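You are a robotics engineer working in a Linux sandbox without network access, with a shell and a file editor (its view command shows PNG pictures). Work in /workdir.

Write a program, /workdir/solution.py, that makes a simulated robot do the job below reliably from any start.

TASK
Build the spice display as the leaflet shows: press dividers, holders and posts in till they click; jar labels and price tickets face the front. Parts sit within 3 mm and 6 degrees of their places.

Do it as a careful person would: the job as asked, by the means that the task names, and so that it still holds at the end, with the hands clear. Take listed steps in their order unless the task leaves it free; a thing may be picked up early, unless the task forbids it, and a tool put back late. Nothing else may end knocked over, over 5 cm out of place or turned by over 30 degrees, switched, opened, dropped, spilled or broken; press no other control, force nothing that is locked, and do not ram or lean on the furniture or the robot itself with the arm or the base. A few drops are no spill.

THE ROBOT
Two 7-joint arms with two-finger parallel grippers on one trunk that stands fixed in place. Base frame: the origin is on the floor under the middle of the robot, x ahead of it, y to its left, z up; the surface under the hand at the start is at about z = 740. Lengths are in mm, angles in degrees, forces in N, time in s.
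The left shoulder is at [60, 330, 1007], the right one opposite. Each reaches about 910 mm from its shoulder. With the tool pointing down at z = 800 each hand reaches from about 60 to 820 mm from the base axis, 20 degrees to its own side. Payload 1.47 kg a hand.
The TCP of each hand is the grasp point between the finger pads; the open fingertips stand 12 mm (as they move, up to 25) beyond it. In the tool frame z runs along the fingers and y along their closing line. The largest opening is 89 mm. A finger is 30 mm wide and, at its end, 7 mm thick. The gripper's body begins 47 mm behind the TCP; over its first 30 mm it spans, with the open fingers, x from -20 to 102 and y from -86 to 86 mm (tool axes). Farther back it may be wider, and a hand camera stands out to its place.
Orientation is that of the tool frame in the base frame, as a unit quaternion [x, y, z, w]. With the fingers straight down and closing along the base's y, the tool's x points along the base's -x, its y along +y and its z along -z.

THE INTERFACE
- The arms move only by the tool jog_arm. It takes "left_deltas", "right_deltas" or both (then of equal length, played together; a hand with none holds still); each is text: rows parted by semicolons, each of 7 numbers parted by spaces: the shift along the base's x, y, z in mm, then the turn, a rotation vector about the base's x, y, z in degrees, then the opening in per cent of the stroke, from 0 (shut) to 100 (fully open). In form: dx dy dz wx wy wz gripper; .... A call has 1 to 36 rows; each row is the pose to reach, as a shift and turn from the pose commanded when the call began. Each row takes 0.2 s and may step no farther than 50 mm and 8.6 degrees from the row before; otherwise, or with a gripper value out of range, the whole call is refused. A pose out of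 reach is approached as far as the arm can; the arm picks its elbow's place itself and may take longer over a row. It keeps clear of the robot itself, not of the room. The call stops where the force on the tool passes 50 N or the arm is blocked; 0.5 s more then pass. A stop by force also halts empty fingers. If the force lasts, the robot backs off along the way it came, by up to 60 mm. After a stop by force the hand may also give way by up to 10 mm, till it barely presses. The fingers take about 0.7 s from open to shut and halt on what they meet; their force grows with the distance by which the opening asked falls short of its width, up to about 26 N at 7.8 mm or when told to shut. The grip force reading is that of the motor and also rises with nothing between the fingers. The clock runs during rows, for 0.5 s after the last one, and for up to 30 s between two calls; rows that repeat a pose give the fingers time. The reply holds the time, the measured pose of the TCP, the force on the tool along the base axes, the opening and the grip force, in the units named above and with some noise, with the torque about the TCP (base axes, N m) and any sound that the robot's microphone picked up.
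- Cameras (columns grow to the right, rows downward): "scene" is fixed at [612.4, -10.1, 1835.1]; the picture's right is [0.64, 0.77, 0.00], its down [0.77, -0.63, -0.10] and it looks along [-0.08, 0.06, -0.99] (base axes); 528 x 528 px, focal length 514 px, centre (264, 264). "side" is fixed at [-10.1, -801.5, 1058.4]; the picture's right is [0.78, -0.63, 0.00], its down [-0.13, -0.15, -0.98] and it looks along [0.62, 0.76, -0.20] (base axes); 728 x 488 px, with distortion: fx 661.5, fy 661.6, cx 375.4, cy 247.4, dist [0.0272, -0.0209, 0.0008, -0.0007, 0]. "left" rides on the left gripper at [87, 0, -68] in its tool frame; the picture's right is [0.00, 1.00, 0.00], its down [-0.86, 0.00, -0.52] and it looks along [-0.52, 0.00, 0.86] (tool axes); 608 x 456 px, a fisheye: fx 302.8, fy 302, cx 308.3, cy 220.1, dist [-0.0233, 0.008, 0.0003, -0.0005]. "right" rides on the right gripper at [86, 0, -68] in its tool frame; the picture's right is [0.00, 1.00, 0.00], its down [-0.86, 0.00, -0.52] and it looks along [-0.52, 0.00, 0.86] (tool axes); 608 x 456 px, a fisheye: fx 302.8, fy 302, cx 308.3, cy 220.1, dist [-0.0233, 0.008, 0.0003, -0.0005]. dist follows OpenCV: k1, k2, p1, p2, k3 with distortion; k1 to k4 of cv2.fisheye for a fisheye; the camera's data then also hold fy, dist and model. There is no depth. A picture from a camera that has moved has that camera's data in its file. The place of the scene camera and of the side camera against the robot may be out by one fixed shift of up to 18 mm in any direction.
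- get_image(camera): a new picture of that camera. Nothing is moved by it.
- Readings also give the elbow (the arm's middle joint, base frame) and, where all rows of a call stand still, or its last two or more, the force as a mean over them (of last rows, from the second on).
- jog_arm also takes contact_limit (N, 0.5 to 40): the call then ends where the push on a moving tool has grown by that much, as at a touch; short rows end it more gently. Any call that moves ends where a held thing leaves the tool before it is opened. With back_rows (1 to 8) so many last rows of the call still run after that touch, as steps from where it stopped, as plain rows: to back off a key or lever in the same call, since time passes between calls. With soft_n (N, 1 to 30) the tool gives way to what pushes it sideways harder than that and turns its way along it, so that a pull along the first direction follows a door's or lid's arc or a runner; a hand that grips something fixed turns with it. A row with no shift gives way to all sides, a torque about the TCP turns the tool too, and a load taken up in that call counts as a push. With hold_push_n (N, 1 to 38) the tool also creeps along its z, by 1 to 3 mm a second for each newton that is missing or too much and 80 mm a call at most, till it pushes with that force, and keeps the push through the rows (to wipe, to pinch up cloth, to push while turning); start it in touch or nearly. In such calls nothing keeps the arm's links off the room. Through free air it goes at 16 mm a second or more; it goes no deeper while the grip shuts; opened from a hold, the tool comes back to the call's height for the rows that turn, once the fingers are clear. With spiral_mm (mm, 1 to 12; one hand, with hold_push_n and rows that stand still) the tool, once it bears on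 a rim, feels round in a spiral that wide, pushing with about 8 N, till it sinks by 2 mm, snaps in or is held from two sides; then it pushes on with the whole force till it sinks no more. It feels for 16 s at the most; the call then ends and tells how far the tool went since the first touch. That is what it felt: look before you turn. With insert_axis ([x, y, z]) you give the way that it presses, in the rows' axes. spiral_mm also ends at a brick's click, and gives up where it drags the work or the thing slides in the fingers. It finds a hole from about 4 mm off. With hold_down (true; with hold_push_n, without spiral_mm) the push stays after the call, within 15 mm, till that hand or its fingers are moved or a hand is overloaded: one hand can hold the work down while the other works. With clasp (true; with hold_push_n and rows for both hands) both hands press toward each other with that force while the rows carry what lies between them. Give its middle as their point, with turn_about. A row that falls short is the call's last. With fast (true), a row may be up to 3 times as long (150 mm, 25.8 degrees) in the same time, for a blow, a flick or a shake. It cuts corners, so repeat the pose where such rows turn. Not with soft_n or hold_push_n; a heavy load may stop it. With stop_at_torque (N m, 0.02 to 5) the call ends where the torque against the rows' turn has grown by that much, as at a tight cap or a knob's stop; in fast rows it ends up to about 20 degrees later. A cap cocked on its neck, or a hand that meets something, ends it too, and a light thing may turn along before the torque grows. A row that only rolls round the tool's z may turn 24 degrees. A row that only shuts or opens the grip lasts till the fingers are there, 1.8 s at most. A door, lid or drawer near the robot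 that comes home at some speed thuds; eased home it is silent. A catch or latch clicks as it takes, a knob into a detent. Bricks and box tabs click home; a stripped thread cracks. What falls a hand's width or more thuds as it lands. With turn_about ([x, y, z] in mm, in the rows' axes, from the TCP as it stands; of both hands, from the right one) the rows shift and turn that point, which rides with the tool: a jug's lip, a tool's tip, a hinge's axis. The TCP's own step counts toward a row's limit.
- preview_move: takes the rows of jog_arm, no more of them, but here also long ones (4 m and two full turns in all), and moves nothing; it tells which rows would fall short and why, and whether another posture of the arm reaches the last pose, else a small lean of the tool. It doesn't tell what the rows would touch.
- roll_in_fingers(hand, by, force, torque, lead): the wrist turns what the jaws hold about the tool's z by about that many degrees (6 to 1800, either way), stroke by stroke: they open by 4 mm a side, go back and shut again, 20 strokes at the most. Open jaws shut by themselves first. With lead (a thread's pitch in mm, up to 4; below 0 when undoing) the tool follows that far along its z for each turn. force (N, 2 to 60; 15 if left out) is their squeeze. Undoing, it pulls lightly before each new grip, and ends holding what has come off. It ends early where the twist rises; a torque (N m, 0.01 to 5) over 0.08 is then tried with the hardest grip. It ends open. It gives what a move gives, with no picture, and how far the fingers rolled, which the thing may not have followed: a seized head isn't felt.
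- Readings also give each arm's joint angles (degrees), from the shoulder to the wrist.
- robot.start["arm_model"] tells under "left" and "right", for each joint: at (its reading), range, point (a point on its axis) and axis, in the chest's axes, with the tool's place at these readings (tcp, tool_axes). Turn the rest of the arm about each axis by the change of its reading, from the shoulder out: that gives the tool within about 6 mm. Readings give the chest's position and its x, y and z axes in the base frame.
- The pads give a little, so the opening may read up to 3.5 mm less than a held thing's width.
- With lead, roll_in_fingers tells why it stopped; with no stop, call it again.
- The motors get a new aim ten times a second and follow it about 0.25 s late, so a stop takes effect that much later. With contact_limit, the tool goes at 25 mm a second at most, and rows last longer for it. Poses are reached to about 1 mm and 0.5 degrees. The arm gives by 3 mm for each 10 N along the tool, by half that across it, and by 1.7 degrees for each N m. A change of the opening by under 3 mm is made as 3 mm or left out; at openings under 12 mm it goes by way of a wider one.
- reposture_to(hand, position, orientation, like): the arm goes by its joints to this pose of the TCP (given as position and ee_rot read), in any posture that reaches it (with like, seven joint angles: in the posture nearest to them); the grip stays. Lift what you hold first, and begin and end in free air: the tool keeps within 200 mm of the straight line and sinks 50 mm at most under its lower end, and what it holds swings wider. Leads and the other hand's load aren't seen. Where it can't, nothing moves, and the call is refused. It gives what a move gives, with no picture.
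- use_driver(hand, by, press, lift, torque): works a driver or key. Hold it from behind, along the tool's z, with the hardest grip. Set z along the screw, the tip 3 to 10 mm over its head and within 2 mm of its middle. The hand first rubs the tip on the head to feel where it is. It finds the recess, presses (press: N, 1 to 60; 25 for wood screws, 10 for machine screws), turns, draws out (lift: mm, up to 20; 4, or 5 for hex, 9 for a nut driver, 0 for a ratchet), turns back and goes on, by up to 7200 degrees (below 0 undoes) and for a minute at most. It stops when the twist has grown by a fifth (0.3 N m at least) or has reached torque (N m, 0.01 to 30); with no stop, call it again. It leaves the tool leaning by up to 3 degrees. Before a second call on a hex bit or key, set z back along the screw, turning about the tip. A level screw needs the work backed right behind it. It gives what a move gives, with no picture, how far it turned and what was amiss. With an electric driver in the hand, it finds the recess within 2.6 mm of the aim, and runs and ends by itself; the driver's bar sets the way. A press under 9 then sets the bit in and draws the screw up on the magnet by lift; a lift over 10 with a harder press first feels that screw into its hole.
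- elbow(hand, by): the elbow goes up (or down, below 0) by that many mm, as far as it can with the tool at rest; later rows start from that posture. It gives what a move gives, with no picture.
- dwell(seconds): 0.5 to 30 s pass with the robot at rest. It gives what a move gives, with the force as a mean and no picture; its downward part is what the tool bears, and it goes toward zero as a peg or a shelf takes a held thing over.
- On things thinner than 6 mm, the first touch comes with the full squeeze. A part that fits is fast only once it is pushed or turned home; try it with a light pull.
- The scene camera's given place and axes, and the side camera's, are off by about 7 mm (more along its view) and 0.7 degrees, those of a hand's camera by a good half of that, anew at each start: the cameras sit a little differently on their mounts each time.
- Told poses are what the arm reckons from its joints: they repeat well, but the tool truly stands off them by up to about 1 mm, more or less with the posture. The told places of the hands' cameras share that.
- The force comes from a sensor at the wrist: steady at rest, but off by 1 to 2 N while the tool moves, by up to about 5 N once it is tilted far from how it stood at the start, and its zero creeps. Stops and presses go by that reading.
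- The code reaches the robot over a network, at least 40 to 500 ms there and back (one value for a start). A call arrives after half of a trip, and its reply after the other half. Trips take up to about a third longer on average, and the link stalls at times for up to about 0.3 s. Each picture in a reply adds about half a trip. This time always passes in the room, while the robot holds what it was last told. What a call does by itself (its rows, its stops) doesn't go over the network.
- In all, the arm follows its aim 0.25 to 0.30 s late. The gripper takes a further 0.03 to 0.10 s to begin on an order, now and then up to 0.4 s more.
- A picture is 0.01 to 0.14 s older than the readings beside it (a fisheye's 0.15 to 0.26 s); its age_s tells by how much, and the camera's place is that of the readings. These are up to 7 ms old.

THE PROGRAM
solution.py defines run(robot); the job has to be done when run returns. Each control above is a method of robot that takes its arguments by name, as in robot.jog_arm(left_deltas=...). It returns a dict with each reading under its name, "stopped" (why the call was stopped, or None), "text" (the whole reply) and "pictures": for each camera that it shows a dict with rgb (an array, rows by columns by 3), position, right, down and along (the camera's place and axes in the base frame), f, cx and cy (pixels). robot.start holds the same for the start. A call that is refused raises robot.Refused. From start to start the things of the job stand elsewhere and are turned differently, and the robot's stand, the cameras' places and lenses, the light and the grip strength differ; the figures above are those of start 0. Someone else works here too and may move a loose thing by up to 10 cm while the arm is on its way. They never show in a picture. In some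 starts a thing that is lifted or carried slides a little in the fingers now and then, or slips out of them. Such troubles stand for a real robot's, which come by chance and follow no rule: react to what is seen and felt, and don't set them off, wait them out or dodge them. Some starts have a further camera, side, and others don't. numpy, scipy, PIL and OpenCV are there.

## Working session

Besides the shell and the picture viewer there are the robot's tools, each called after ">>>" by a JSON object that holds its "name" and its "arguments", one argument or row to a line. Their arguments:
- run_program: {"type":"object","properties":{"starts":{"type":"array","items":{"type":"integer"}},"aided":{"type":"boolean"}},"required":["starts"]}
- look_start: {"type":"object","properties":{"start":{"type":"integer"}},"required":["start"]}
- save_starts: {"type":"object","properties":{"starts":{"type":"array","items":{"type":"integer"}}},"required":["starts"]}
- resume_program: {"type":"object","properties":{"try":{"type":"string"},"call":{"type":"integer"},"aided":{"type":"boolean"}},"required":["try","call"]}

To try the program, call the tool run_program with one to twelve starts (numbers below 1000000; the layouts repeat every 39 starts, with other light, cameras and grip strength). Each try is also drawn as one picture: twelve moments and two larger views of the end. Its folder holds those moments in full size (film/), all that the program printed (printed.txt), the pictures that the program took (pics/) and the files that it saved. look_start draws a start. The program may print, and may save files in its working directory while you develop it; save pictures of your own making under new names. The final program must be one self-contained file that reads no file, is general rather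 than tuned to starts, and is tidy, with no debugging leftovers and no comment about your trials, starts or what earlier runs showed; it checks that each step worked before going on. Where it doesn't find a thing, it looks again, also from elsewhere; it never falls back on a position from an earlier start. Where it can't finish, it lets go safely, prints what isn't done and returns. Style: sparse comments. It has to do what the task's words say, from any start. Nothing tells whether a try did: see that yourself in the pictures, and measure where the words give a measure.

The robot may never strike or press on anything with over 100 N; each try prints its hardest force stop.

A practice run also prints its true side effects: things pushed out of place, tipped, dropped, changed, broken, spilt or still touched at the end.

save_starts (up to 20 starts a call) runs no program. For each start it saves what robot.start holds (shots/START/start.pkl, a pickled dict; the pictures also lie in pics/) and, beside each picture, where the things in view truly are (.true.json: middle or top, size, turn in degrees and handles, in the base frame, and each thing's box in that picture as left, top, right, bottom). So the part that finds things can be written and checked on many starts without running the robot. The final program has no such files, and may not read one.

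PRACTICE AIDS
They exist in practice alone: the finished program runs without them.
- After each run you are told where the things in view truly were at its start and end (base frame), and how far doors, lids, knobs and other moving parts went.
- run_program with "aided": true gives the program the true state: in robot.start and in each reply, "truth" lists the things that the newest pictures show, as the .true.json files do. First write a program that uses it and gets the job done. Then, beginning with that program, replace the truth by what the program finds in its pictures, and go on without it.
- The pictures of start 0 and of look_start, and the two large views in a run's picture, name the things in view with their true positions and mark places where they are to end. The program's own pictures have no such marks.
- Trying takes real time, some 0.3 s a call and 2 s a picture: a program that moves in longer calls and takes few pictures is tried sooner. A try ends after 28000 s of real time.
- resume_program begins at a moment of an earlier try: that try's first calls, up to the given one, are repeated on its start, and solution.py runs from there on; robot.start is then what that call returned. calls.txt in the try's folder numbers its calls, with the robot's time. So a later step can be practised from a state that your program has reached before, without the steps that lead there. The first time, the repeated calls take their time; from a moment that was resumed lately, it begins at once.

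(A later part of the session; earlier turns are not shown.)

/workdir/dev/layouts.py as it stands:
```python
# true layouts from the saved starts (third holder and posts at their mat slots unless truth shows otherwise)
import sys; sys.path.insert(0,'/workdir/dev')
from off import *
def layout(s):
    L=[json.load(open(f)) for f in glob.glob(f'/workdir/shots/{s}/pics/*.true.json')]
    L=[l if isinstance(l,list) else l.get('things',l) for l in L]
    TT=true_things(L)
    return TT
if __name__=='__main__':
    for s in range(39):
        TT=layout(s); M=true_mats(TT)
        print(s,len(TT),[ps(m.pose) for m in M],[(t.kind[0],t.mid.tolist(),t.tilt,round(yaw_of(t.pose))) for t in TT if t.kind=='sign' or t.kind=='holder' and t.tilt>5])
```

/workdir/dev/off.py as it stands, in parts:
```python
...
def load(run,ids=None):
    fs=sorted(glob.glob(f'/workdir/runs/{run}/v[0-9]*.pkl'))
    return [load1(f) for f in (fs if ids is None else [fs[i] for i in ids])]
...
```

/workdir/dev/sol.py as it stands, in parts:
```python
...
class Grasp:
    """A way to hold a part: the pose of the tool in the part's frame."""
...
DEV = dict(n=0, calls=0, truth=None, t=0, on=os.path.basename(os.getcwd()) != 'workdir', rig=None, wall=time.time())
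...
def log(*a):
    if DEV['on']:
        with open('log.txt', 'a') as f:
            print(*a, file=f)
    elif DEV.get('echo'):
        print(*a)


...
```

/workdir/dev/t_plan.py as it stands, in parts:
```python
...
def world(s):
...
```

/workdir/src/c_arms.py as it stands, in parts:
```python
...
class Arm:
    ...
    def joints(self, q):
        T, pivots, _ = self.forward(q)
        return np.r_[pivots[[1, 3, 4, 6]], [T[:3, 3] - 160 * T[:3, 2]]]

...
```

>>> {"name": "run_program", "arguments": {
  "starts": [84,92,78,80,97,101,102,103,106]
}}

```text
start 84: the program ran to its end; ended at 1006 s after 534 calls; force stops 0; side effects: none; picture: runs/028_start84/film.png
truly, at the start (base frame, mm): header sign middle [614.0, -140.0, 779.0], turned -90.0 degrees; red price ticket middle [448.0, 380.0, 770.0], turned -90.0 degrees; chilli flake jar middle [648.0, 460.0, 794.0], turned -76.0 degrees; chilli flake jar middle [548.0, 540.0, 794.0], turned -112.0 degrees; yellow price ticket middle [448.0, 540.0, 770.0], turned -90.0 degrees; five spice jar middle [648.0, 380.0, 794.0], turned -82.0 degrees; five spice jar middle [548.0, 460.0, 794.0], turned -65.0 degrees; green price ticket middle [448.0, 460.0, 770.0], turned -90.0 degrees; green pepper jar middle [648.0, 540.0, 794.0], turned -100.0 degrees; green pepper jar middle [548.0, 380.0, 794.0], turned -107.0 degrees; lane divider middle [468.0, -62.0, 768.0], turned -90.0 degrees; lane divider middle [468.0, -114.0, 768.0], turned -90.0 degrees; lane divider middle [468.0, -166.0, 768.0], turned -90.0 degrees; lane divider middle [468.0, -218.0, 768.0], turned -90.0 degrees; ticket holder middle [563.0, -58.0, 758.0], turned -90.0 degrees; ticket holder middle [563.0, -140.0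, 758.0], turned -90.0 degrees
truly, at the end (base frame, mm): header sign middle [614.0, -140.0, 779.0], turned -90.0 degrees; red price ticket middle [448.0, 380.0, 770.0], turned -90.0 degrees; chilli flake jar middle [648.0, 460.0, 794.0], turned -76.0 degrees; chilli flake jar middle [548.0, 540.0, 794.0], turned -112.0 degrees; yellow price ticket middle [448.0, 540.0, 770.0], turned -90.0 degrees; five spice jar middle [648.0, 380.0, 794.0], turned -82.0 degrees; five spice jar middle [548.0, 460.0, 794.0], turned -65.0 degrees; green price ticket middle [448.0, 460.0, 770.0], turned -90.0 degrees; green pepper jar middle [648.0, 540.0, 794.0], turned -100.0 degrees; green pepper jar middle [548.0, 380.0, 794.0], turned -107.0 degrees; lane divider middle [560.0, 247.0, 774.0], turned -90.0 degrees; lane divider middle [560.0, 189.0, 774.0], turned -90.0 degrees; lane divider middle [560.0, 131.0, 774.0], turned -90.0 degrees; lane divider middle [560.0, 73.0, 774.0], turned -90.0 degrees; ticket holder middle [498.0, 218.0, 764.0], turned -90.0 degrees; ticket holder middle [498.0, 161.0, 764.0], turned -90.0 degrees
Not done: holder 3 the left arm fell short
Not done: red ticket the left arm fell short
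Not done: yellow ticket the left arm fell short
Not done: green ticket the left arm fell short
Not done: back yellow jar the left arm fell short
Not done: back red jar the left arm fell short
Not done: back green jar the left arm fell short
Not done: front yellow jar the left arm fell short
Not done: front red jar the left arm fell short
Not done: front green jar the left arm fell short
Not done: sign the left arm fell short
The display is built.

start 92: the program ran to its end; ended at 1206 s after 490 calls; force stops 0; side effects: none; picture: runs/028_start92/film.png
truly, at the start (base frame, mm): header sign middle [664.0, -240.0, 779.0], turned -90.0 degrees; red price ticket middle [498.0, 280.0, 770.0], turned -90.0 degrees; chilli flake jar middle [698.0, 360.0, 794.0], turned -76.0 degrees; chilli flake jar middle [598.0, 440.0, 794.0], turned -112.0 degrees; yellow price ticket middle [498.0, 440.0, 770.0], turned -90.0 degrees; five spice jar middle [698.0, 280.0, 794.0], turned -82.0 degrees; five spice jar middle [598.0, 360.0, 794.0], turned -65.0 degrees; green price ticket middle [498.0, 360.0, 770.0], turned -90.0 degrees; green pepper jar middle [698.0, 440.0, 794.0], turned -100.0 degrees; green pepper jar middle [598.0, 280.0, 794.0], turned -107.0 degrees; lane divider middle [518.0, -162.0, 768.0], turned -90.0 degrees; lane divider middle [518.0, -214.0, 768.0], turned -90.0 degrees; lane divider middle [518.0, -266.0, 768.0], turned -90.0 degrees; lane divider middle [518.0, -318.0, 768.0], turned -90.0 degrees; ticket holder middle [613.0, -158.0, 758.0], turned -90.0 degrees; ticket holder middle [656.0, -391.0, 746.0], turned -176.0 degrees
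truly, at the end (base frame, mm): header sign middle [687.0, 61.0, 901.0], turned -90.0 degrees; red price ticket middle [548.0, 118.0, 780.0], turned -90.0 degrees; chilli flake jar middle [639.0, 118.0, 800.0], turned -90.0 degrees; chilli flake jar middle [588.0, 118.0, 800.0], turned -91.0 degrees; yellow price ticket middle [549.0, 60.0, 780.0], turned -90.0 degrees; five spice jar middle [587.0, 60.0, 800.0], turned -91.0 degrees; five spice jar middle [639.0, 60.0, 800.0], turned -90.0 degrees; green price ticket middle [549.0, 2.0, 780.0], turned -90.0 degrees; green pepper jar middle [587.0, 2.0, 800.0], turned -89.0 degrees; green pepper jar middle [639.0, 2.0, 800.0], turned -90.0 degrees; lane divider middle [610.0, 147.0, 774.0], turned -90.0 degrees; lane divider middle [610.0, 89.0, 774.0], turned -90.0 degrees; lane divider middle [610.0, 31.0, 774.0], turned -90.0 degrees; lane divider middle [610.0, -27.0, 774.0], turned -90.0 degrees; ticket holder middle [548.0, 119.0, 764.0], turned -90.0 degrees; ticket holder middle [548.0, 1.0, 764.0], turned -90.0 degrees
The display is built.

start 78: the program ran to its end; ended at 1214 s after 483 calls; force stops 0; side effects: none; picture: runs/028_start78/film.png
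truly, at the start (base frame, mm): header sign middle [614.0, -290.0, 779.0], turned -90.0 degrees; red price ticket middle [448.0, 230.0, 770.0], turned -90.0 degrees; chilli flake jar middle [648.0, 310.0, 794.0], turned -76.0 degrees; chilli flake jar middle [548.0, 390.0, 794.0], turned -112.0 degrees; yellow price ticket middle [448.0, 390.0, 770.0], turned -90.0 degrees; five spice jar middle [648.0, 230.0, 794.0], turned -82.0 degrees; five spice jar middle [548.0, 310.0, 794.0], turned -65.0 degrees; green price ticket middle [448.0, 310.0, 770.0], turned -90.0 degrees; green pepper jar middle [648.0, 390.0, 794.0], turned -100.0 degrees; green pepper jar middle [548.0, 230.0, 794.0], turned -107.0 degrees; lane divider middle [468.0, -212.0, 768.0], turned -90.0 degrees; lane divider middle [468.0, -264.0, 768.0], turned -90.0 degrees; lane divider middle [468.0, -316.0, 768.0], turned -90.0 degrees; lane divider middle [468.0, -368.0, 768.0], turned -90.0 degrees; ticket holder middle [563.0, -208.0, 758.0], turned -90.0 degrees; ticket holder middle [563.0, -290.0, 758.0], turned -90.0 degrees
truly, at the end (base frame, mm): header sign middle [636.0, 10.0, 901.0], turned -90.0 degrees; red price ticket middle [499.0, 68.0, 780.0], turned -90.0 degrees; chilli flake jar middle [590.0, 68.0, 800.0], turned -90.0 degrees; chilli flake jar middle [538.0, 68.0, 800.0], turned -90.0 degrees; yellow price ticket middle [499.0, 10.0, 780.0], turned -90.0 degrees; five spice jar middle [537.0, 10.0, 800.0], turned -90.0 degrees; five spice jar middle [589.0, 10.0, 800.0], turned -90.0 degrees; green price ticket middle [499.0, -48.0, 780.0], turned -90.0 degrees; green pepper jar middle [538.0, -49.0, 800.0], turned -91.0 degrees; green pepper jar middle [590.0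, -48.0, 800.0], turned -90.0 degrees; lane divider middle [560.0, 97.0, 774.0], turned -90.0 degrees; lane divider middle [560.0, 39.0, 774.0], turned -90.0 degrees; lane divider middle [560.0, -19.0, 774.0], turned -90.0 degrees; lane divider middle [560.0, -77.0, 774.0], turned -90.0 degrees; ticket holder middle [498.0, 11.0, 764.0], turned -90.0 degrees; ticket holder middle [498.0, 69.0, 764.0], turned -90.0 degrees
The display is built.

start 80: the program ran to its end; ended at 1438 s after 487 calls; force stops 0; side effects: none; picture: runs/028_start80/film.png
truly, at the start (base frame, mm): header sign middle [694.0, -336.0, 779.0], turned 90.0 degrees; red price ticket middle [539.0, 179.0, 770.0], turned -88.0 degrees; chilli flake jar middle [736.0, 265.0, 794.0], turned -74.0 degrees; chilli flake jar middle [634.0, 342.0, 794.0], turned -110.0 degrees; yellow price ticket middle [534.0, 339.0, 770.0], turned -88.0 degrees; five spice jar middle [739.0, 185.0, 794.0], turned -80.0 degrees; five spice jar middle [636.0, 262.0, 794.0], turned -63.0 degrees; green price ticket middle [536.0, 259.0, 770.0], turned -88.0 degrees; green pepper jar middle [734.0, 345.0, 794.0], turned -98.0 degrees; green pepper jar middle [639.0, 182.0, 794.0], turned -105.0 degrees; lane divider middle [568.0, -262.0, 768.0], turned -90.0 degrees; lane divider middle [568.0, -314.0, 768.0], turned -90.0 degrees; lane divider middle [568.0, -366.0, 768.0], turned -90.0 degrees; lane divider middle [568.0, -418.0, 768.0], turned -90.0 degrees; ticket holder middle [703.0, -195.0, 746.0], turned 15.0 degrees; ticket holder middle [663.0, -340.0, 758.0], turned -90.0 degrees
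truly, at the end (base frame, mm): header sign middle [736.0, -39.0, 901.0], turned 90.0 degrees; red price ticket middle [598.0, 17.0, 780.0], turned -90.0 degrees; chilli flake jar middle [689.0, 19.0, 800.0], turned -90.0 degrees; chilli flake jar middle [637.0, 18.0, 800.0], turned -90.0 degrees; yellow price ticket middle [598.0, -40.0, 780.0], turned -90.0 degrees; five spice jar middle [637.0, -39.0, 800.0], turned -90.0 degrees; five spice jar middle [689.0, -40.0, 800.0], turned -89.0 degrees; green price ticket middle [599.0, -98.0, 780.0], turned -90.0 degrees; green pepper jar middle [637.0, -98.0, 800.0], turned -89.0 degrees; green pepper jar middle [690.0, -97.0, 800.0], turned -88.0 degrees; lane divider middle [660.0, 47.0, 774.0], turned -90.0 degrees; lane divider middle [660.0, -11.0, 774.0], turned -90.0 degrees; lane divider middle [660.0, -69.0, 774.0], turned -90.0 degrees; lane divider middle [660.0, -127.0, 774.0], turned -89.0 degrees; ticket holder middle [598.0, 18.0, 764.0], turned 90.0 degrees; ticket holder middle [598.0, -39.0, 764.0], turned -90.0 degrees
The display is built.

start 97: the program ran to its end; ended at 1178 s after 482 calls; force stops 0; side effects: none; picture: runs/028_start97/film.png
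truly, at the start (base frame, mm): header sign middle [664.0, -240.0, 779.0], turned -90.0 degrees; red price ticket middle [498.0, 280.0, 770.0], turned -90.0 degrees; chilli flake jar middle [698.0, 360.0, 794.0], turned -76.0 degrees; chilli flake jar middle [598.0, 440.0, 794.0], turned -112.0 degrees; yellow price ticket middle [498.0, 440.0, 770.0], turned -90.0 degrees; five spice jar middle [698.0, 280.0, 794.0], turned -82.0 degrees; five spice jar middle [598.0, 360.0, 794.0], turned -65.0 degrees; green price ticket middle [498.0, 360.0, 770.0], turned -90.0 degrees; green pepper jar middle [698.0, 440.0, 794.0], turned -100.0 degrees; green pepper jar middle [598.0, 280.0, 794.0], turned -107.0 degrees; lane divider middle [518.0, -162.0, 768.0], turned -90.0 degrees; lane divider middle [518.0, -214.0, 768.0], turned -90.0 degrees; lane divider middle [518.0, -266.0, 768.0], turned -90.0 degrees; lane divider middle [518.0, -318.0, 768.0], turned -90.0 degrees; ticket holder middle [613.0, -158.0, 758.0], turned -90.0 degrees; ticket holder middle [613.0, -240.0, 758.0], turned -90.0 degrees
truly, at the end (base frame, mm): header sign middle [686.0, 61.0, 901.0], turned -90.0 degrees; red price ticket middle [549.0, 119.0, 780.0], turned -90.0 degrees; chilli flake jar middle [640.0, 118.0, 800.0], turned -90.0 degrees; chilli flake jar middle [588.0, 118.0, 800.0], turned -91.0 degrees; yellow price ticket middle [549.0, 60.0, 780.0], turned -90.0 degrees; five spice jar middle [587.0, 61.0, 800.0], turned -90.0 degrees; five spice jar middle [639.0, 61.0, 800.0], turned -90.0 degrees; green price ticket middle [549.0, 3.0, 780.0], turned -90.0 degrees; green pepper jar middle [587.0, 3.0, 800.0], turned -89.0 degrees; green pepper jar middle [639.0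, 3.0, 800.0], turned -89.0 degrees; lane divider middle [610.0, 147.0, 774.0], turned -90.0 degrees; lane divider middle [610.0, 89.0, 774.0], turned -90.0 degrees; lane divider middle [610.0, 31.0, 774.0], turned -90.0 degrees; lane divider middle [610.0, -27.0, 774.0], turned -90.0 degrees; ticket holder middle [548.0, 61.0, 764.0], turned -90.0 degrees; ticket holder middle [548.0, 119.0, 764.0], turned -90.0 degrees
The display is built.

start 101: the program ran to its end; ended at 1393 s after 531 calls; force stops 0; side effects: none; picture: runs/028_start101/film.png
truly, at the start (base frame, mm): header sign middle [614.0, -290.0, 779.0], turned -90.0 degrees; red price ticket middle [448.0, 230.0, 770.0], turned -90.0 degrees; chilli flake jar middle [648.0, 310.0, 794.0], turned -76.0 degrees; chilli flake jar middle [548.0, 390.0, 794.0], turned -112.0 degrees; yellow price ticket middle [448.0, 390.0, 770.0], turned -90.0 degrees; five spice jar middle [660.0, 230.0, 794.0], turned -16.0 degrees; five spice jar middle [548.0, 310.0, 794.0], turned -65.0 degrees; green price ticket middle [448.0, 310.0, 770.0], turned -90.0 degrees; green pepper jar middle [658.0, 399.0, 794.0], turned -48.0 degrees; green pepper jar middle [548.0, 230.0, 794.0], turned -107.0 degrees; lane divider middle [468.0, -212.0, 768.0], turned -90.0 degrees; lane divider middle [468.0, -264.0, 768.0], turned -90.0 degrees; lane divider middle [468.0, -316.0, 768.0], turned -90.0 degrees; lane divider middle [468.0, -368.0, 768.0], turned -90.0 degrees; ticket holder middle [563.0, -208.0, 758.0], turned -90.0 degrees; ticket holder middle [590.0, -440.0, 746.0], turned 166.0 degrees
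truly, at the end (base frame, mm): header sign middle [637.0, 10.0, 901.0], turned -90.0 degrees; red price ticket middle [499.0, 69.0, 780.0], turned -90.0 degrees; chilli flake jar middle [590.0, 69.0, 800.0], turned -91.0 degrees; chilli flake jar middle [538.0, 69.0, 800.0], turned -90.0 degrees; yellow price ticket middle [499.0, 10.0, 780.0], turned -90.0 degrees; five spice jar middle [537.0, 10.0, 800.0], turned -90.0 degrees; five spice jar middle [589.0, 10.0, 800.0], turned -90.0 degrees; green price ticket middle [499.0, -48.0, 780.0], turned -90.0 degrees; green pepper jar middle [589.0, -48.0, 800.0], turned -89.0 degrees; green pepper jar middle [539.0, -49.0, 800.0], turned -92.0 degrees; lane divider middle [560.0, 97.0, 774.0], turned -90.0 degrees; lane divider middle [560.0, 39.0, 774.0], turned -90.0 degrees; lane divider middle [560.0, -19.0, 774.0], turned -90.0 degrees; lane divider middle [560.0, -77.0, 774.0], turned -90.0 degrees; ticket holder middle [498.0, 69.0, 764.0], turned -90.0 degrees; ticket holder middle [498.0, 10.0, 764.0], turned 90.0 degrees
The display is built.

start 102: the program ran to its end; ended at 1234 s after 441 calls; force stops 0; side effects: none; picture: runs/028_start102/film.png
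truly, at the start (base frame, mm): header sign middle [614.0, -290.0, 779.0], turned -90.0 degrees; red price ticket middle [448.0, 230.0, 770.0], turned -90.0 degrees; chilli flake jar middle [648.0, 310.0, 794.0], turned -76.0 degrees; chilli flake jar middle [548.0, 390.0, 794.0], turned -112.0 degrees; yellow price ticket middle [448.0, 390.0, 770.0], turned -90.0 degrees; five spice jar middle [648.0, 230.0, 794.0], turned -82.0 degrees; five spice jar middle [548.0, 310.0, 794.0], turned -65.0 degrees; green price ticket middle [448.0, 310.0, 770.0], turned -90.0 degrees; green pepper jar middle [661.0, 403.0, 794.0], turned -78.0 degrees; green pepper jar middle [548.0, 230.0, 794.0], turned -107.0 degrees; lane divider middle [468.0, -212.0, 768.0], turned -90.0 degrees; lane divider middle [468.0, -264.0, 768.0], turned -90.0 degrees; lane divider middle [468.0, -316.0, 768.0], turned -90.0 degrees; lane divider middle [468.0, -368.0, 768.0], turned -90.0 degrees; ticket holder middle [563.0, -208.0, 758.0], turned -90.0 degrees; ticket holder middle [563.0, -290.0, 758.0], turned -90.0 degrees
truly, at the end (base frame, mm): header sign middle [636.0, 10.0, 901.0], turned -90.0 degrees; red price ticket middle [499.0, 68.0, 780.0], turned -90.0 degrees; chilli flake jar middle [590.0, 68.0, 800.0], turned -91.0 degrees; chilli flake jar middle [538.0, 68.0, 800.0], turned -90.0 degrees; yellow price ticket middle [499.0, 10.0, 780.0], turned -90.0 degrees; five spice jar middle [537.0, 10.0, 800.0], turned -90.0 degrees; five spice jar middle [589.0, 11.0, 800.0], turned -91.0 degrees; green price ticket middle [499.0, -48.0, 780.0], turned -90.0 degrees; green pepper jar middle [590.0, -47.0, 800.0], turned -90.0 degrees; green pepper jar middle [538.0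, -48.0, 800.0], turned -90.0 degrees; lane divider middle [560.0, 97.0, 774.0], turned -90.0 degrees; lane divider middle [560.0, 39.0, 774.0], turned -90.0 degrees; lane divider middle [560.0, -19.0, 774.0], turned -90.0 degrees; lane divider middle [560.0, -77.0, 774.0], turned -90.0 degrees; ticket holder middle [498.0, 11.0, 764.0], turned -90.0 degrees; ticket holder middle [498.0, 69.0, 764.0], turned -90.0 degrees
The display is built.

start 103: the program ran to its end; ended at 1095 s after 449 calls; force stops 0; side effects: none; picture: runs/028_start103/film.png
truly, at the start (base frame, mm): header sign middle [664.0, -340.0, 779.0], turned -90.0 degrees; red price ticket middle [498.0, 180.0, 770.0], turned -90.0 degrees; chilli flake jar middle [698.0, 260.0, 794.0], turned -76.0 degrees; chilli flake jar middle [598.0, 340.0, 794.0], turned -112.0 degrees; yellow price ticket middle [498.0, 340.0, 770.0], turned -90.0 degrees; five spice jar middle [698.0, 180.0, 794.0], turned -82.0 degrees; five spice jar middle [598.0, 260.0, 794.0], turned -65.0 degrees; green price ticket middle [498.0, 260.0, 770.0], turned -90.0 degrees; green pepper jar middle [698.0, 340.0, 794.0], turned -100.0 degrees; green pepper jar middle [598.0, 180.0, 794.0], turned -107.0 degrees; lane divider middle [518.0, -262.0, 768.0], turned -90.0 degrees; lane divider middle [518.0, -314.0, 768.0], turned -90.0 degrees; lane divider middle [518.0, -366.0, 768.0], turned -90.0 degrees; lane divider middle [518.0, -418.0, 768.0], turned -90.0 degrees; ticket holder middle [613.0, -258.0, 758.0], turned -90.0 degrees; ticket holder middle [613.0, -340.0, 758.0], turned -90.0 degrees
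truly, at the end (base frame, mm): header sign middle [686.0, -40.0, 901.0], turned -90.0 degrees; red price ticket middle [549.0, 19.0, 780.0], turned -91.0 degrees; chilli flake jar middle [639.0, 18.0, 800.0], turned -90.0 degrees; chilli flake jar middle [587.0, 18.0, 800.0], turned -90.0 degrees; yellow price ticket middle [549.0, -39.0, 780.0], turned -90.0 degrees; five spice jar middle [587.0, -39.0, 800.0], turned -90.0 degrees; five spice jar middle [639.0, -40.0, 800.0], turned -90.0 degrees; green price ticket middle [549.0, -98.0, 780.0], turned -90.0 degrees; green pepper jar middle [640.0, -98.0, 800.0], turned -90.0 degrees; green pepper jar middle [587.0, -98.0, 800.0], turned -90.0 degrees; lane divider middle [610.0, 47.0, 774.0], turned -90.0 degrees; lane divider middle [610.0, -11.0, 774.0], turned -90.0 degrees; lane divider middle [610.0, -69.0, 774.0], turned -90.0 degrees; lane divider middle [610.0, -127.0, 774.0], turned -90.0 degrees; ticket holder middle [548.0, -39.0, 764.0], turned -90.0 degrees; ticket holder middle [549.0, 19.0, 764.0], turned -90.0 degrees
The display is built.

start 106: the program ran to its end; ended at 1246 s after 507 calls; force stops 0; side effects: none; picture: runs/028_start106/film.png
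truly, at the start (base frame, mm): header sign middle [667.0, -287.0, 779.0], turned -90.0 degrees; red price ticket middle [498.0, 230.0, 770.0], turned -90.0 degrees; chilli flake jar middle [698.0, 310.0, 794.0], turned -76.0 degrees; chilli flake jar middle [598.0, 390.0, 794.0], turned -112.0 degrees; yellow price ticket middle [498.0, 390.0, 770.0], turned -90.0 degrees; five spice jar middle [698.0, 230.0, 794.0], turned -82.0 degrees; five spice jar middle [598.0, 310.0, 794.0], turned -65.0 degrees; green price ticket middle [498.0, 310.0, 770.0], turned -90.0 degrees; green pepper jar middle [698.0, 390.0, 794.0], turned -100.0 degrees; green pepper jar middle [598.0, 230.0, 794.0], turned -107.0 degrees; lane divider middle [521.0, -210.0, 768.0], turned -90.0 degrees; lane divider middle [521.0, -262.0, 768.0], turned -90.0 degrees; lane divider middle [521.0, -314.0, 768.0], turned -90.0 degrees; lane divider middle [522.0, -366.0, 768.0], turned -90.0 degrees; ticket holder middle [616.0, -206.0, 758.0], turned -90.0 degrees; ticket holder middle [616.0, -288.0, 758.0], turned -90.0 degrees
truly, at the end (base frame, mm): header sign middle [686.0, 10.0, 901.0], turned -90.0 degrees; red price ticket middle [549.0, 69.0, 780.0], turned -90.0 degrees; chilli flake jar middle [639.0, 68.0, 800.0], turned -91.0 degrees; chilli flake jar middle [587.0, 69.0, 800.0], turned -90.0 degrees; yellow price ticket middle [549.0, 10.0, 780.0], turned -90.0 degrees; five spice jar middle [587.0, 10.0, 800.0], turned -89.0 degrees; five spice jar middle [639.0, 11.0, 800.0], turned -91.0 degrees; green price ticket middle [548.0, -48.0, 780.0], turned -90.0 degrees; green pepper jar middle [588.0, -48.0, 800.0], turned -91.0 degrees; green pepper jar middle [639.0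, -48.0, 800.0], turned -89.0 degrees; lane divider middle [610.0, 97.0, 774.0], turned -90.0 degrees; lane divider middle [610.0, 39.0, 774.0], turned -90.0 degrees; lane divider middle [610.0, -19.0, 774.0], turned -90.0 degrees; lane divider middle [610.0, -77.0, 774.0], turned -90.0 degrees; ticket holder middle [548.0, 11.0, 764.0], turned -90.0 degrees; ticket holder middle [548.0, 69.0, 764.0], turned -90.0 degrees
The display is built.
```

```bash
cd /workdir
awk '/STEP holder 3/{f=1} f{print} /SKIP/{if(f)exit}' runs/028_start84/log.txt | grep -v "^fit\|^sight\|^base\| view " | cut -c1-190 | head -75; cat dev/ev.sh
```

```text
STEP holder 3 485.3 186 61.95 719.56
aside holder (443.0 -201.8 757.5 y36.8 t90.0)
plan holder (599.1 -282.7 745.5 y36.9 t90.0) 13.31 right (576.8 -299.4 768.0 y-143 t45) 70 left (442.9 -201.9 778.3 y37 t15) 68
  #187 t492 jog r (497.7 160.3 826.6 y-90 t0) F[0.1 0.8 0. ] g69.6 q[36, 47, 18, 74, -15, 62, -34]   
  #188 t499 jog r (576.9 -300.4 804.8 y-143 t45) F[-0.2 -0.1 -0.1] g69.6 q[-25, 18, 25, 132, 104, 21, -139]   
  #190 t500 jog r (576.8 -299.1 804.8 y-143 t45) F[-0.3  0.   0.4] g69.6 q[-25, 18, 25, 132, 104, 21, -139]   
  #191 t503 jog r (576.9 -299.7 767.9 y-143 t45) F[-0.1 -0.1 -0.1] g69.6 q[-24, 25, 23, 129, 111, 21, -149] 7  
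  #192 t504 jog r (576.9 -299.8 768.0 y-143 t45) F[ 0.2 -0.1 -0.2] g52.0 q[-24, 25, 23, 129, 111, 21, -149]   
  #193 t506 jog r (577.0 -299.8 781.5 y-143 t45) F[ 0.2  0.  -0.2] g52.0 q[-24, 22, 23, 130, 108, 21, -145] 25  
  #194 t506 jog l (393.1 169.7 898.1 y-3 t36) F[0.  0.3 0.4] g25.2 q[-16, -44, 65, 167, 56, 15, 175]   left hand out of reach, approached as far as the arm can: row 1 (row 1: the arm would m
TROUBLE the left arm fell short
  #195 t507 jog l (393.1 169.7 898.1 y-3 t36) F[0.  0.3 0.4] g25.2 q[-16, -44, 65, 167, 56, 15, 175]   left hand out of reach, approached as far as the arm can: row 1 (row 1: the arm would m
aside holder (443.0 -201.8 757.5 y37.3 t90.0)
plan holder (599.4 -282.8 759.1 y37.4 t90.1) 7.8 right (577.1 -299.7 781.4 y-143 t45) None left (442.9 -201.9 778.3 y37 t15) 68
  #196 t514 jog l (393.1 169.7 898.1 y-3 t36) F[0.  0.3 0.4] g25.2 q[-16, -44, 65, 167, 56, 15, 175]   left hand out of reach, approached as far as the arm can: row 1 (row 1: the arm would m
TROUBLE the left arm fell short
aside holder (443.0 -201.8 757.5 y37.3 t90.0)
plan holder (599.4 -282.8 759.1 y37.4 t90.1) 7.8 right (577.1 -299.7 781.4 y-143 t45) None left (442.9 -201.9 778.3 y37 t15) 68
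  #197 t516 jog l (393.1 169.7 898.1 y-3 t36) F[-0.1  0.2  0.5] g25.2 q[-16, -44, 65, 167, 56, 15, 175]   left hand out of reach, approached as far as the arm can: row 1 (row 1: the arm woul
  #198 t518 jog r (576.9 -299.8 767.8 y-143 t45) F[ 0.1 -0.3  0.8] g52.0 q[-23, 25, 22, 129, 111, 21, -149] 4 row 8 (right hand): touch 
  #199 t520 jog r (576.9 -299.8 767.8 y-143 t45) F[-0.1  0.1  0.3] g64.0 q[-23, 25, 22, 129, 111, 21, -149]   
  #200 t522 jog r (577.4 -299.8 801.1 y-143 t45) F[-0.2 -0.3 -0.4] g64.0 q[-24, 19, 23, 132, 104, 21, -140]   
  #201 t523 jog l (393.1 169.7 898.1 y-3 t36) F[0.  0.3 0.4] g25.2 q[-16, -44, 65, 167, 56, 15, 175]   left hand out of reach, approached as far as the arm can: row 1 (row 1: the arm would m
  #202 t527 jog r (500.1 -400.4 1017.7 y180 t0) F[-0.2  0.1 -0.1] g64.0 q[-35, -7, 24, 115, 3, 71, -11]   
  #203 t528 rep r (500.1 -400.3 1018.1 y180 t0) F[-0.2 -0.1  0. ] g64.0 q[-15, -6, 6, 115, 1, 71, -9]   
  #204 t533 jog r (621.0 -265.1 944.5 y39 t20) F[-0.3  0.2 -0.1] g64.0 q[13, 36, -4, 69, -7, 93, 151]   
  #206 t539 jog r (578.8 -255.2 941.7 y-155 t31) F[0.3 0.1 0.2] g64.0 q[11, -3, -3, 137, -23, 16, 0]   
  #207 t543 jog r (550.2 -248.7 938.9 y-41 t10) F[ 0.  -0.1  0. ] g64.0 q[19, 3, -6, 121, -10, 51, -121]   
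  #209 t548 jog r (559.8 -305.4 938.6 y151 t10) F[-0.2  0.   0. ] g64.0 q[18, 15, -19, 102, 10, 73, 24]   
  #210 t552 jog r (564.8 -336.5 939.6 y59 t10) F[-0.2  0.3  0.3] g64.0 q[22, 6, -26, 117, 14, 54, 109]   
  #212 t557 jog r (621.2 -281.8 946.7 y-171 t0) F[-0.2  0.3  0. ] g64.0 q[17, 19, -14, 96, 5, 65, -7]   
best holder (599.0 -282.5 745.6 y36.8 t90.0) 1.2 [43, 44, 45, 46]
found holder (599.0 -282.5 745.6 y36.8 t90.0) 1.2
aside holder (443.0 -201.8 757.5 y36.8 t90.0)
plan holder (599.0 -282.5 745.6 y36.8 t90.0) 13.31 right (576.6 -299.1 768.1 y-143 t45) 70 left (442.9 -201.9 778.3 y37 t15) 68
  #214 t574 jog r (621.2 -281.9 946.7 y-171 t0) F[-0.4  0.5  0. ] g70.0 q[17, 19, -14, 96, 5, 65, -7]   
  #215 t577 jog r (576.6 -299.2 805.1 y-143 t45) F[-0.2  0.  -0.2] g70.0 q[-8, 17, 7, 132, 104, 25, -136]   
  #217 t578 jog r (577.6 -299.8 805.3 y-143 t45) F[-0.1 -0.1  0. ] g70.0 q[-8, 17, 7, 132, 105, 25, -136]   
  #218 t581 jog r (576.9 -299.7 767.8 y-143 t45) F[ 0.  -0.2  0.2] g70.0 q[-8, 23, 6, 130, 112, 26, -145] 7  
  #219 t582 jog r (577.1 -299.3 767.9 y-143 t45) F[-0.4  0.4  0. ] g52.0 q[-8, 23, 6, 130, 112, 26, -145]   
  #220 t584 jog r (577.2 -299.6 782.2 y-143 t45) F[-0.2  0.  -0.3] g52.0 q[-8, 21, 6, 131, 109, 26, -142] 25  
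  #221 t585 jog l (393.1 169.7 898.1 y-3 t36) F[-0.1  0.3  0.3] g25.2 q[-16, -44, 65, 167, 56, 15, 175]   left hand out of reach, approached as far as the arm can: row 1 (row 1: the arm woul
TROUBLE the left arm fell short
  #222 t586 jog l (393.1 169.7 898.1 y-3 t36) F[-0.1  0.4  0.3] g25.2 q[-16, -44, 65, 167, 56, 15, 175]   left hand out of reach, approached as far as the arm can: row 1 (row 1: the arm woul
aside holder (443.0 -201.8 757.5 y36.8 t90.0)
plan holder (599.6 -283.0 760.2 y36.9 t90.1) 7.83 right (577.3 -299.7 782.2 y-143 t45) None left (442.9 -201.9 778.3 y37 t15) 68
  #223 t591 jog l (393.1 169.7 898.1 y-3 t36) F[-0.2  0.3  0.3] g25.2 q[-16, -44, 65, 167, 56, 15, 175]   left hand out of reach, approached as far as the arm can: row 1 (row 1: the arm woul
TROUBLE the left arm fell short
aside holder (443.0 -201.8 757.5 y36.8 t90.0)
plan holder (599.6 -283.0 760.2 y36.9 t90.1) 7.83 right (577.3 -299.7 782.2 y-143 t45) None left (442.9 -201.9 778.3 y37 t15) 68
  #224 t593 jog l (393.1 169.7 898.1 y-3 t36) F[-0.1  0.3  0.3] g25.2 q[-16, -44, 65, 167, 56, 15, 175]   left hand out of reach, approached as far as the arm can: row 1 (row 1: the arm woul
  #225 t595 jog r (577.4 -299.9 768.0 y-143 t45) F[-0.2 -0.1  0.4] g52.0 q[-7, 23, 6, 130, 112, 27, -145] 4 row 8 (right hand): touch 
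  #226 t597 jog r (577.4 -299.8 768.0 y-143 t45) F[-0.2  0.2  0.1] g64.0 q[-7, 23, 6, 130, 112, 27, -145]   
  #227 t599 jog r (577.0 -299.1 801.2 y-143 t45) F[-0.1 -0.2  0. ] g64.0 q[-7, 18, 6, 132, 106, 25, -138]   
  #228 t600 jog l (393.1 169.7 898.1 y-3 t36) F[-0.2  0.3  0.3] g25.2 q[-16, -44, 65, 167, 56, 15, 175]   left hand out of reach, approached as far as the arm can: row 1 (row 1: the arm woul
  #229 t604 jog r (499.9 -400.8 1017.2 y180 t0) F[0.2 0.4 0.1] g64.0 q[-18, -6, 8, 116, 1, 70, -10]   
  #230 t609 jog r (626.6 -298.5 945.3 y-20 t20) F[0.1 0.5 0. ] g64.0 q[-15, 40, 24, 65, -7, 96, -152]   
  #232 t612 jog r (562.0 -239.2 938.9 y-55 t10) F[-0.6  0.  -0.1] g64.0 q[-8, 7, 22, 115, -15, 56, -102]   
  #234 t618 jog r (556.5 -296.9 938.8 y136 t10) F[ 0.   0.1 -0.4] g64.0 q[-3, 12, 4, 106, 7, 70, 42]   
  #235 t621 jog r (553.2 -326.9 938.7 y44 t10) F[ 0.2 -0.1 -0.2] g64.0 q[0, 2, -2, 122, 10, 50, 128]   
  #237 t626 jog r (622.8 -289.1 946.1 y175 t0) F[-0.1  0.2  0.1] g64.0 q[-5, 19, 11, 96, -4, 66, 12]   
best holder (599.8 -283.1 745.5 y36.6 t90.0) 1.25 [48, 49, 50, 51]
found holder (599.8 -283.1 745.5 y36.6 t90.0) 1.25
aside holder (443.0 -201.8 757.5 y36.7 t90.0)
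plan holder (599.8 -283.1 745.5 y36.6 t90.0) 13.31 right (577.5 -299.7 768.0 y-143 t45) 70 left (442.9 -201.9 778.3 y37 t15) 68
  #239 t643 jog r (622.9 -289.4 946.0 y175 t0) F[-0.3  0.2  0.1] g70.0 q[-5, 19, 11, 96, -4, 66, 12]   
  #240 t646 jog r (577.6 -299.9 804.7 y-143 t45) F[ 0.2 -0.2 -0.2] g70.0 q[-51, 27, 53, 130, 103, 8, -145]   
  #242 t648 jog r (577.4 -299.7 805.7 y-143 t45) F[ 0.2 -0.4 -0.3] g70.0 q[-51, 27, 53, 130, 103, 9, -145]   
  #243 t650 jog r (577.4 -300.4 768.4 y-143 t45) F[0.2 0.4 0.1] g70.0 q[-44, 32, 45, 127, 113, 10, -158] 7  
  #244 t651 jog r (577.4 -300.4 768.4 y-143 t45) F[-0.1  0.3  0. ] g52.0 q[-44, 32, 45, 127, 113, 10, -158]   
  #245 t653 jog r (577.7 -300.1 782.4 y-143 t45) F[ 0.1  0.4 -0.2] g52.0 q[-47, 31, 49, 128, 110, 9, -154] 25  
  #246 t654 jog l (393.1 169.7 898.1 y-3 t36) F[0.  0.2 0.3] g25.2 q[-16, -44, 65, 167, 56, 15, 175]   left hand out of reach, approached as far as the arm can: row 1 (row 1: the arm would m
TROUBLE the left arm fell short
  #247 t655 jog l (393.1 169.7 898.1 y-3 t36) F[0.1 0.2 0.3] g25.2 q[-16, -44, 65, 167, 56, 15, 175]   left hand out of reach, approached as far as the arm can: row 1 (row 1: the arm would m
aside holder (443.0 -201.8 757.5 y36.8 t90.0)
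#!/bin/bash
# ev.sh NNN: events of steps with drops
for d in ../runs/$1_*; do echo "== $(basename $d)"; awk '/^STEP/{if(show)printf "%s\n",buf; buf=$0; sub(/ [0-9.]+ [0-9]+ [0-9.]+ [0-9.]+$/,"",buf); buf="["substr(buf,6)"]"; show=0; next}
/^DROP/{show=1; buf=buf" DROP"$(NF-6)"/"$(NF-5)$(NF-4)" "$(NF-3)" "$(NF-2)")"} /^found/{buf=buf" found"$(NF-5)" "$(NF-4)" "$(NF-3)" "$(NF-1)$NF}
/^TROUBLE/{show=1; x=$0; sub(/TROUBLE (the |there is )?/,"",x); if(x!~/slipped/||buf!~/DROP[^;]*$/)buf=buf" !"substr(x,1,46); buf=buf";"} /^SKIP/{buf=buf" SKIP"} /^(aside|drag)/{buf=buf" "$1} /^plan/{if(show)buf=buf" P"} /^seat/{buf=buf (($0~/True/)?" OK":" miss")} END{if(show)print buf}' $d/log.txt; done
```

```bash
cd /workdir && grep "^  #194\|^  #195" runs/028_start84/log.txt; grep " l (" runs/028_start84/log.txt | awk '/#194/{exit}{print}' | tail -6 | cut -c1-200; grep -h "out of reach" runs/0[12]*/log.txt | sed 's/.*approached as far as the arm can://' | sed 's/[0-9]\+/N/g' | cut -c1-150 | sort | uniq -c | sort -rn | head; python3 - <<'E'
import pickle,numpy as np
s=pickle.load(open('/workdir/shots/6/start.pkl','rb'))
print(s['arm_model']['left']['range'])
E
cd dev; bash ev.sh 028 | cut -c1-260 | grep -v "fell short"
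```

```text
  #194 t506 jog l (393.1 169.7 898.1 y-3 t36) F[0.  0.3 0.4] g25.2 q[-16, -44, 65, 167, 56, 15, 175]   left hand out of reach, approached as far as the arm can: row 1 (row 1: the arm would meet the robot's body; short by 9.0 mm and 3.0 degrees)
  #195 t507 jog l (393.1 169.7 898.1 y-3 t36) F[0.  0.3 0.4] g25.2 q[-16, -44, 65, 167, 56, 15, 175]   left hand out of reach, approached as far as the arm can: row 1 (row 1: the arm would meet the robot's body; short by 9.0 mm and 3.0 degrees)
  #166 t435 jog l (498.1 220.2 795.5 y90 t0) F[0.  0.1 0.2] g25.2 q[-23, 16, 37, 132, -17, 36, -64]   
  #167 t437 jog l (497.9 219.2 826.6 y90 t0) F[-0.1  0.1  0.2] g25.2 q[-25, 12, 40, 132, -11, 40, -68]   
  #175 t456 jog l (500.1 400.8 1017.0 y180 t0) F[-0.1  0.1  0.2] g25.2 q[-39, -7, 28, 115, 4, 71, -12]   
  #176 t458 rep l (500.1 401.2 1016.9 y180 t0) F[0.1 0.1 0.3] g25.2 q[-17, -6, 7, 116, 1, 70, -10]   
  #178 t470 jog l (385.2 190.6 906.0 y-13 t34) F[-0.3  0.1  0.5] g25.2 q[-16, -52, 61, 168, 58, 25, 158]   
  #179 t472 jog l (393.2 169.5 898.1 y-3 t36) F[-0.1  0.3  0.4] g25.2 q[-16, -44, 65, 167, 56, 15, 175]   left hand out of reach, approached as far as the arm can: row 3 (row 3: the arm would meet the
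    194  row N (row N: the arm would meet the robot's body; short by N.N mm and N.N degrees)
      7  row N (row N: the arm would meet the other arm; short by N.N mm and N.N degrees)
      5  row N (row N: the arm is stretched; short by N.N mm and N.N degrees)
      3  row N (row N: joint N at its end (N is at the shoulder); short by N.N mm and N.N degrees)
      2  row N (row N: the arm would meet the other arm; short by N.N mm and N.N degrees) stops so far: N, the hardest at N N
[[-175.0, 175.0], [-116.0, 118.0], [-175.0, 175.0], [-3.0, 181.0], [-175.0, 175.0], [-95.0, 178.0], [-175.0, 175.0]]
== 028_start101
[back red jar] OK found(579.9 68.4 756.7 t0.1)1.19 !red jar is off its place; P OK
[front red jar] OK !red jar is off its place; P OK
== 028_start102
== 028_start103
== 028_start106
[front yellow jar] OK !yellow jar is off its place; P OK !yellow jar is off its place; P OK
== 028_start78
[yellow ticket] !yellow ticket slipped out of the fingers; found(448.0 389.4 751.7 t0.1)1.08 P OK
== 028_start80
== 028_start84
== 028_start92
[divider 2] !divider slipped out of the fingers; found(521.2 -204.1 758.5 t0.0)1.13 P OK
== 028_start97
[back red jar] !red jar slipped out of the fingers; found(693.3 362.7 750.7 t0.1)1.25 P OK
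[front yellow jar] !yellow jar has turned in the fingers; P OK
[front red jar] !red jar slipped out of the fingers; found(596.5 440.9 750.8 t0.1)1.27 P OK
```

```bash
cd /workdir/dev && cat > t_body.py <<'E'
from t_plan import *
import re, glob
DEV['on']=False
job=world(6); arms={a.side[0]:a for a in job.arms}
print(arms['l'].pivots.round(), )
ok=[]; seen=set()
for f in sorted(glob.glob('../runs/0[12]*/log.txt')):
    if int(f.split('/')[2][:3])<12: continue
    for l in open(f):
        m=re.match(r'  #\d+ t\d+ (\w+) ([lr]) \((.*?)\).* q\[(.*?)\](.*)',l)
        if not m: continue
        q=np.radians(eval(m[4])); a=arms[m[2]]; J=a.joints(q)*(1,a.outward,1)
        if 'out of reach' in m[5]:
            k=(f,m[4])
            if k not in seen:
                seen.add(k); print(f.split('/')[2],m[2],m[4],'elbow',J[1].round(),'wrist',J[3].round(),m[3],re.sub(r'.*\(row \d+: ','',m[5])[:40])
        else: ok.append(np.r_[np.degrees(q),J[1],J[3]])
ok=np.array(ok); print(len(ok))
for p in (0,.02,.1,.5,2,98,99.5,99.9,99.98,100): print(p,np.percentile(ok,p,axis=0).round())
E
python3 t_body.py
```

```text
[[  60.  330. 1007.]
 [  60.  330. 1007.]
 [  13.  448. 1271.]
 [  61.  431. 1287.]
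 [ 381.  289. 1305.]
 [ 381.  289. 1305.]
 [ 448.  253. 1208.]]
012_start0 r 13, 24, 42, 96, -26, 106, -15 elbow [ 203.  261. 1259.] wrist [ 411.  -13. 1069.] 383.2 -81.0 955.1 y-106 t40 the arm would meet the other arm; short 
012_start0 r 13, 24, 42, 96, -26, 106, -14 elbow [ 203.  261. 1259.] wrist [ 411.  -13. 1069.] 382.4 -81.9 955.0 y-106 t40 the arm would meet the other arm; short 
014_start2 r 12, 17, 29, 108, -34, 105, -18 elbow [ 182.  278. 1274.] wrist [ 446.   97. 1041.] 412.5 -209.3 949.6 y-110 t53 the arm would meet the other arm; short 
016_start15 l -20, 93, 104, 93, -92, 102, -175 elbow [ 353.  383. 1004.] wrist [551.  13. 991.] 548.9 4.0 838.8 y-68 t2 joint 7 at its end (1 is at the shoulder
016_start15 l -19, 93, 103, 93, -91, 102, -175 elbow [ 354.  377. 1003.] wrist [543.   4. 983.] 549.1 3.7 838.1 y-68 t2 joint 7 at its end (1 is at the shoulder
016_start29 l 96, 96, -104, 109, 86, 103, 175 elbow [ 80.  34. 989.] wrist [496.  54. 983.] 497.9 69.0 833.1 y9 t5 joint 7 at its end (1 is at the shoulder
016_start29 l 12, 19, 21, 82, -4, 79, -116 elbow [ 195.  282. 1268.] wrist [ 557.   53. 1191.] 557.2 49.1 1043.7 y32 t3 the arm would meet the other arm; short 
016_start32 r 26, 14, 34, 99, -23, 108, -26 elbow [ 149.  254. 1281.] wrist [ 347.  -35. 1113.] 335.8 -61.5 1001.1 y-93 t41 the arm would meet the other arm; short 
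017_start1 l 18, 74, 22, 21, -10, 109, -63 elbow [ 335.  220. 1041.] wrist [679.  61. 975.] 617.2 61.1 840.3 y90 t25 the arm is stretched; short by 10.0 mm a
017_start1 l 18, 72, 22, 20, -9, 110, -63 elbow [ 333.  221. 1051.] wrist [ 678.   61. 1005.] 616.2 62.7 860.2 y90 t24 the arm is stretched; short by 6.0 mm an
017_start1 l 18, 69, 20, 24, -7, 110, -63 elbow [ 331.  223. 1066.] wrist [ 673.   58. 1013.] 613.9 62.9 880.6 y90 t24 the arm is stretched; short by 6.0 mm an
017_start2 l 22, 74, 11, 26, 9, 86, -63 elbow [ 331.  210. 1038.] wrist [696.   7. 958.] 659.2 -33.8 820.6 y90 t21 the arm is stretched; short by 6.0 mm an
018_start15 l 39, 74, 24, 24, -14, 93, -42 elbow [ 276.  128. 1042.] wrist [ 557. -168.  970.] 528.2 -168.4 831.0 y90 t12 the arm is stretched; short by 18.0 mm a
020_start1 l 6, 45, 52, 55, -19, 144, -5 elbow [ 285.  265. 1191.] wrist [ 509.   49. 1156.] 412.2 121.9 1064.4 y130 t53 the arm would meet the other arm; short 
020_start17 l 24, -7, 15, 117, -9, 57, -116 elbow [  68.  312. 1304.] wrist [ 420.   41. 1181.] 461.3 41.1 1034.6 y20 t16 the arm would meet the other arm; short 
020_start17 l 24, -7, 15, 113, -9, 62, -117 elbow [  68.  312. 1304.] wrist [ 421.   41. 1204.] 461.6 40.8 1064.6 y20 t16 the arm would meet the other arm; short 
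024_start99 l -15, -50, 60, 168, 59, 22, 159 elbow [-129.  232. 1216.] wrist [ 303.  194. 1030.] 387.6 194.0 904.1 y-11 t34 the arm would meet the robot's body; sho
028_start84 l -16, -44, 65, 167, 56, 15, 175 elbow [-107.  232. 1233.] wrist [ 305.  176. 1016.] 393.2 169.5 898.1 y-3 t36 the arm would meet the robot's body; sho
30250
0 [-143.  -88. -131.   23. -109.    5. -166. -205.   33.  990.  170. -265.  842.]
0.02 [-138.  -76.  -86.   35. -102.    6. -163. -144.   76. 1008.  207. -260.  874.]
0.1 [-113.  -59.  -58.   45.  -74.    9. -161. -124.  107. 1090.  218. -255.  889.]
0.5 [ -70.  -44.  -45.   48.  -58.   14. -158. -101.  125. 1112.  263. -194.  908.]
2 [ -44.  -27.  -25.   56.  -44.   18. -146.  -12.  162. 1133.  325. -150.  915.]
98 [  44.   55.   56.  155.   57.   91.  148.  304.  390. 1304.  692.  457. 1170.]
99.5 [  55.   60.   74.  165.   70.  112.  162.  321.  448. 1304.  717.  541. 1212.]
99.9 [  64.   68.  110.  167.  104.  129.  175.  329.  525. 1305.  736.  664. 1277.]
99.98 [  86.   92.  126.  171.  113.  135.  175.  340.  593. 1305.  746.  739. 1324.]
100 [  99.   95.  149.  176.  128.  144.  175.  342.  616. 1305.  762.  862. 1362.]
```

```bash
cd /workdir/dev && cat >> t_body.py <<'E'
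print('back'); u=np.unique(ok[(ok[:,7]<-95)|(ok[:,3]>167)].round(),axis=0); print(len(u)); print(u[np.argsort(u[:,8])][::max(1,len(u)//40)].astype(int))
E
python3 t_body.py | sed -n '/^back/,$p'; cd ..; grep -A3 "meet the robot's body" runs/024_start99/log.txt | cut -c1-260; python3 -c "
import cv2
a=cv2.imread('runs/028_start84/film.png'); cv2.imwrite('view/s.png',a[600:,:])"
```

```text
back
80
[[ -46  -76   39  160   46   97   57 -107  110 1118  267  283 1087]
 [ -32  -66   70  143   67   56  165 -135  150 1143  317   56 1081]
 [ -33  -52   87  145   75   24  165 -104  161 1190  319   39 1023]
 [ -26  -60   63  152   61   50  161 -137  182 1174  317  119 1076]
 [ -25  -58   64  150   60   48  164 -134  187 1182  316  101 1080]
 [ -31  -56   36  164   41   63  125 -112  191 1206  307  299 1060]
 [ -23  -82   23  176   44   59  -16 -193  200 1096  251  325 1092]
 [ -22  -54   63  150   55   44  168 -129  203 1198  314   95 1083]
 [ -24  -58   35  160   46   62  127 -134  211 1199  311  254 1098]
 [ -16  -52   61  168   58   25  158 -134  226 1208  302  194 1028]
 [ -17  -53   49  155   61   43  -24 -132  230 1211  321  155 1107]
 [ -15  -50   59  169   57   23  157 -128  233 1216  302  202 1026]
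 [ -13  -41   62  147   50   44  158  -99  246 1244  291   49 1069]
 [ -10  -47   45  160   43   36  166 -120  261 1234  317  171 1078]
 [  -5  -50   54  158   52   38  165 -140  270 1219  277  106 1071]
 [ -17  -45    1  161   -6   55 -146 -102  279 1251  311  406 1087]
 [   4  -40   48  171   70   10   -5 -104  302 1254  282  188 1022]
 [  -6  -50    2  162   30   57  107 -129  308 1236  312  328 1103]
 [   1  -46   22  167   -9   28 -137 -117  313 1246  319  227 1080]
 [   2  -48   21  160   42   49  120 -125  318 1239  310  211 1107]
 [   6  -50   30  176   65   16  -26 -137  324 1230  287  252 1043]
 [   4  -49    8  163   -4   48 -152 -127  336 1239  316  280 1100]
 [  16  -41   32  171   -8   21 -113 -100  347 1257  259  138 1028]
 [  10  -49    4  162   -8   49 -148 -125  359 1239  315  271 1108]
 [  18  -35    7  170  -36   16 -108  -61  363 1277  304  191 1033]
 [  14  -45    6  161   -3   45 -160 -106  366 1251  320  238 1103]
 [  20  -44   20  120   -1   82 -128 -104  371 1252  234  115 1333]
 [  20  -49   22  132    1   74 -128 -124  376 1236  229  114 1276]
 [   6  -62  -35  173  -51   37    7 -174  385 1183  284  413 1069]
 [  18  -43   -9  168  -33   28   10  -91  388 1257  327  271 1069]
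 [  28  -46   32  161    1   44 -125 -112  390 1243  212   90 1081]
 [  24  -50   22  141    0   67 -124 -124  391 1233  229  111 1226]
 [  29  -46   31  161    0   44 -124 -110  393 1243  211   90 1083]
 [  26  -47    8  135   -7   71 -132 -104  402 1245  279  174 1270]
 [  27  -46    6  167  -39   27 -116  -98  404 1248  282  171 1090]
 [  29  -47   13  166  -12   40 -133 -103  407 1244  262  158 1079]
 [  30  -49   20  152   -3   57 -118 -112  409 1236  233  114 1159]
 [  31  -49   10  168  -14   41 -132 -105  419 1238  258  168 1073]
 [  27  -63   -2  174  -18   46 -144 -151  439 1187  259  241 1077]
 [  34  -55   -2  165  -15   54 -140 -113  449 1218  267  210 1102]]
  #163 t430 jog l (387.6 194.0 904.1 y-11 t34) F[-0.8  0.9 -0.4] g88.9 q[-15, -50, 60, 168, 59, 22, 159]   left hand out of reach, approached as far as the arm can: row 1 (row 1: the arm would meet the robot's body; short by 9.0 mm and 5.0 degrees)
  #164 t432 jog l (394.2 229.6 944.2 y-30 t27) F[-0.8  0.6 -0.9] g88.9 q[-15, -46, 31, 163, 48, 41, 130]   
  #165 view 38 left eye [299. 284. 968.]
  #166 view 39 right eye [499. 258. 873.]
```

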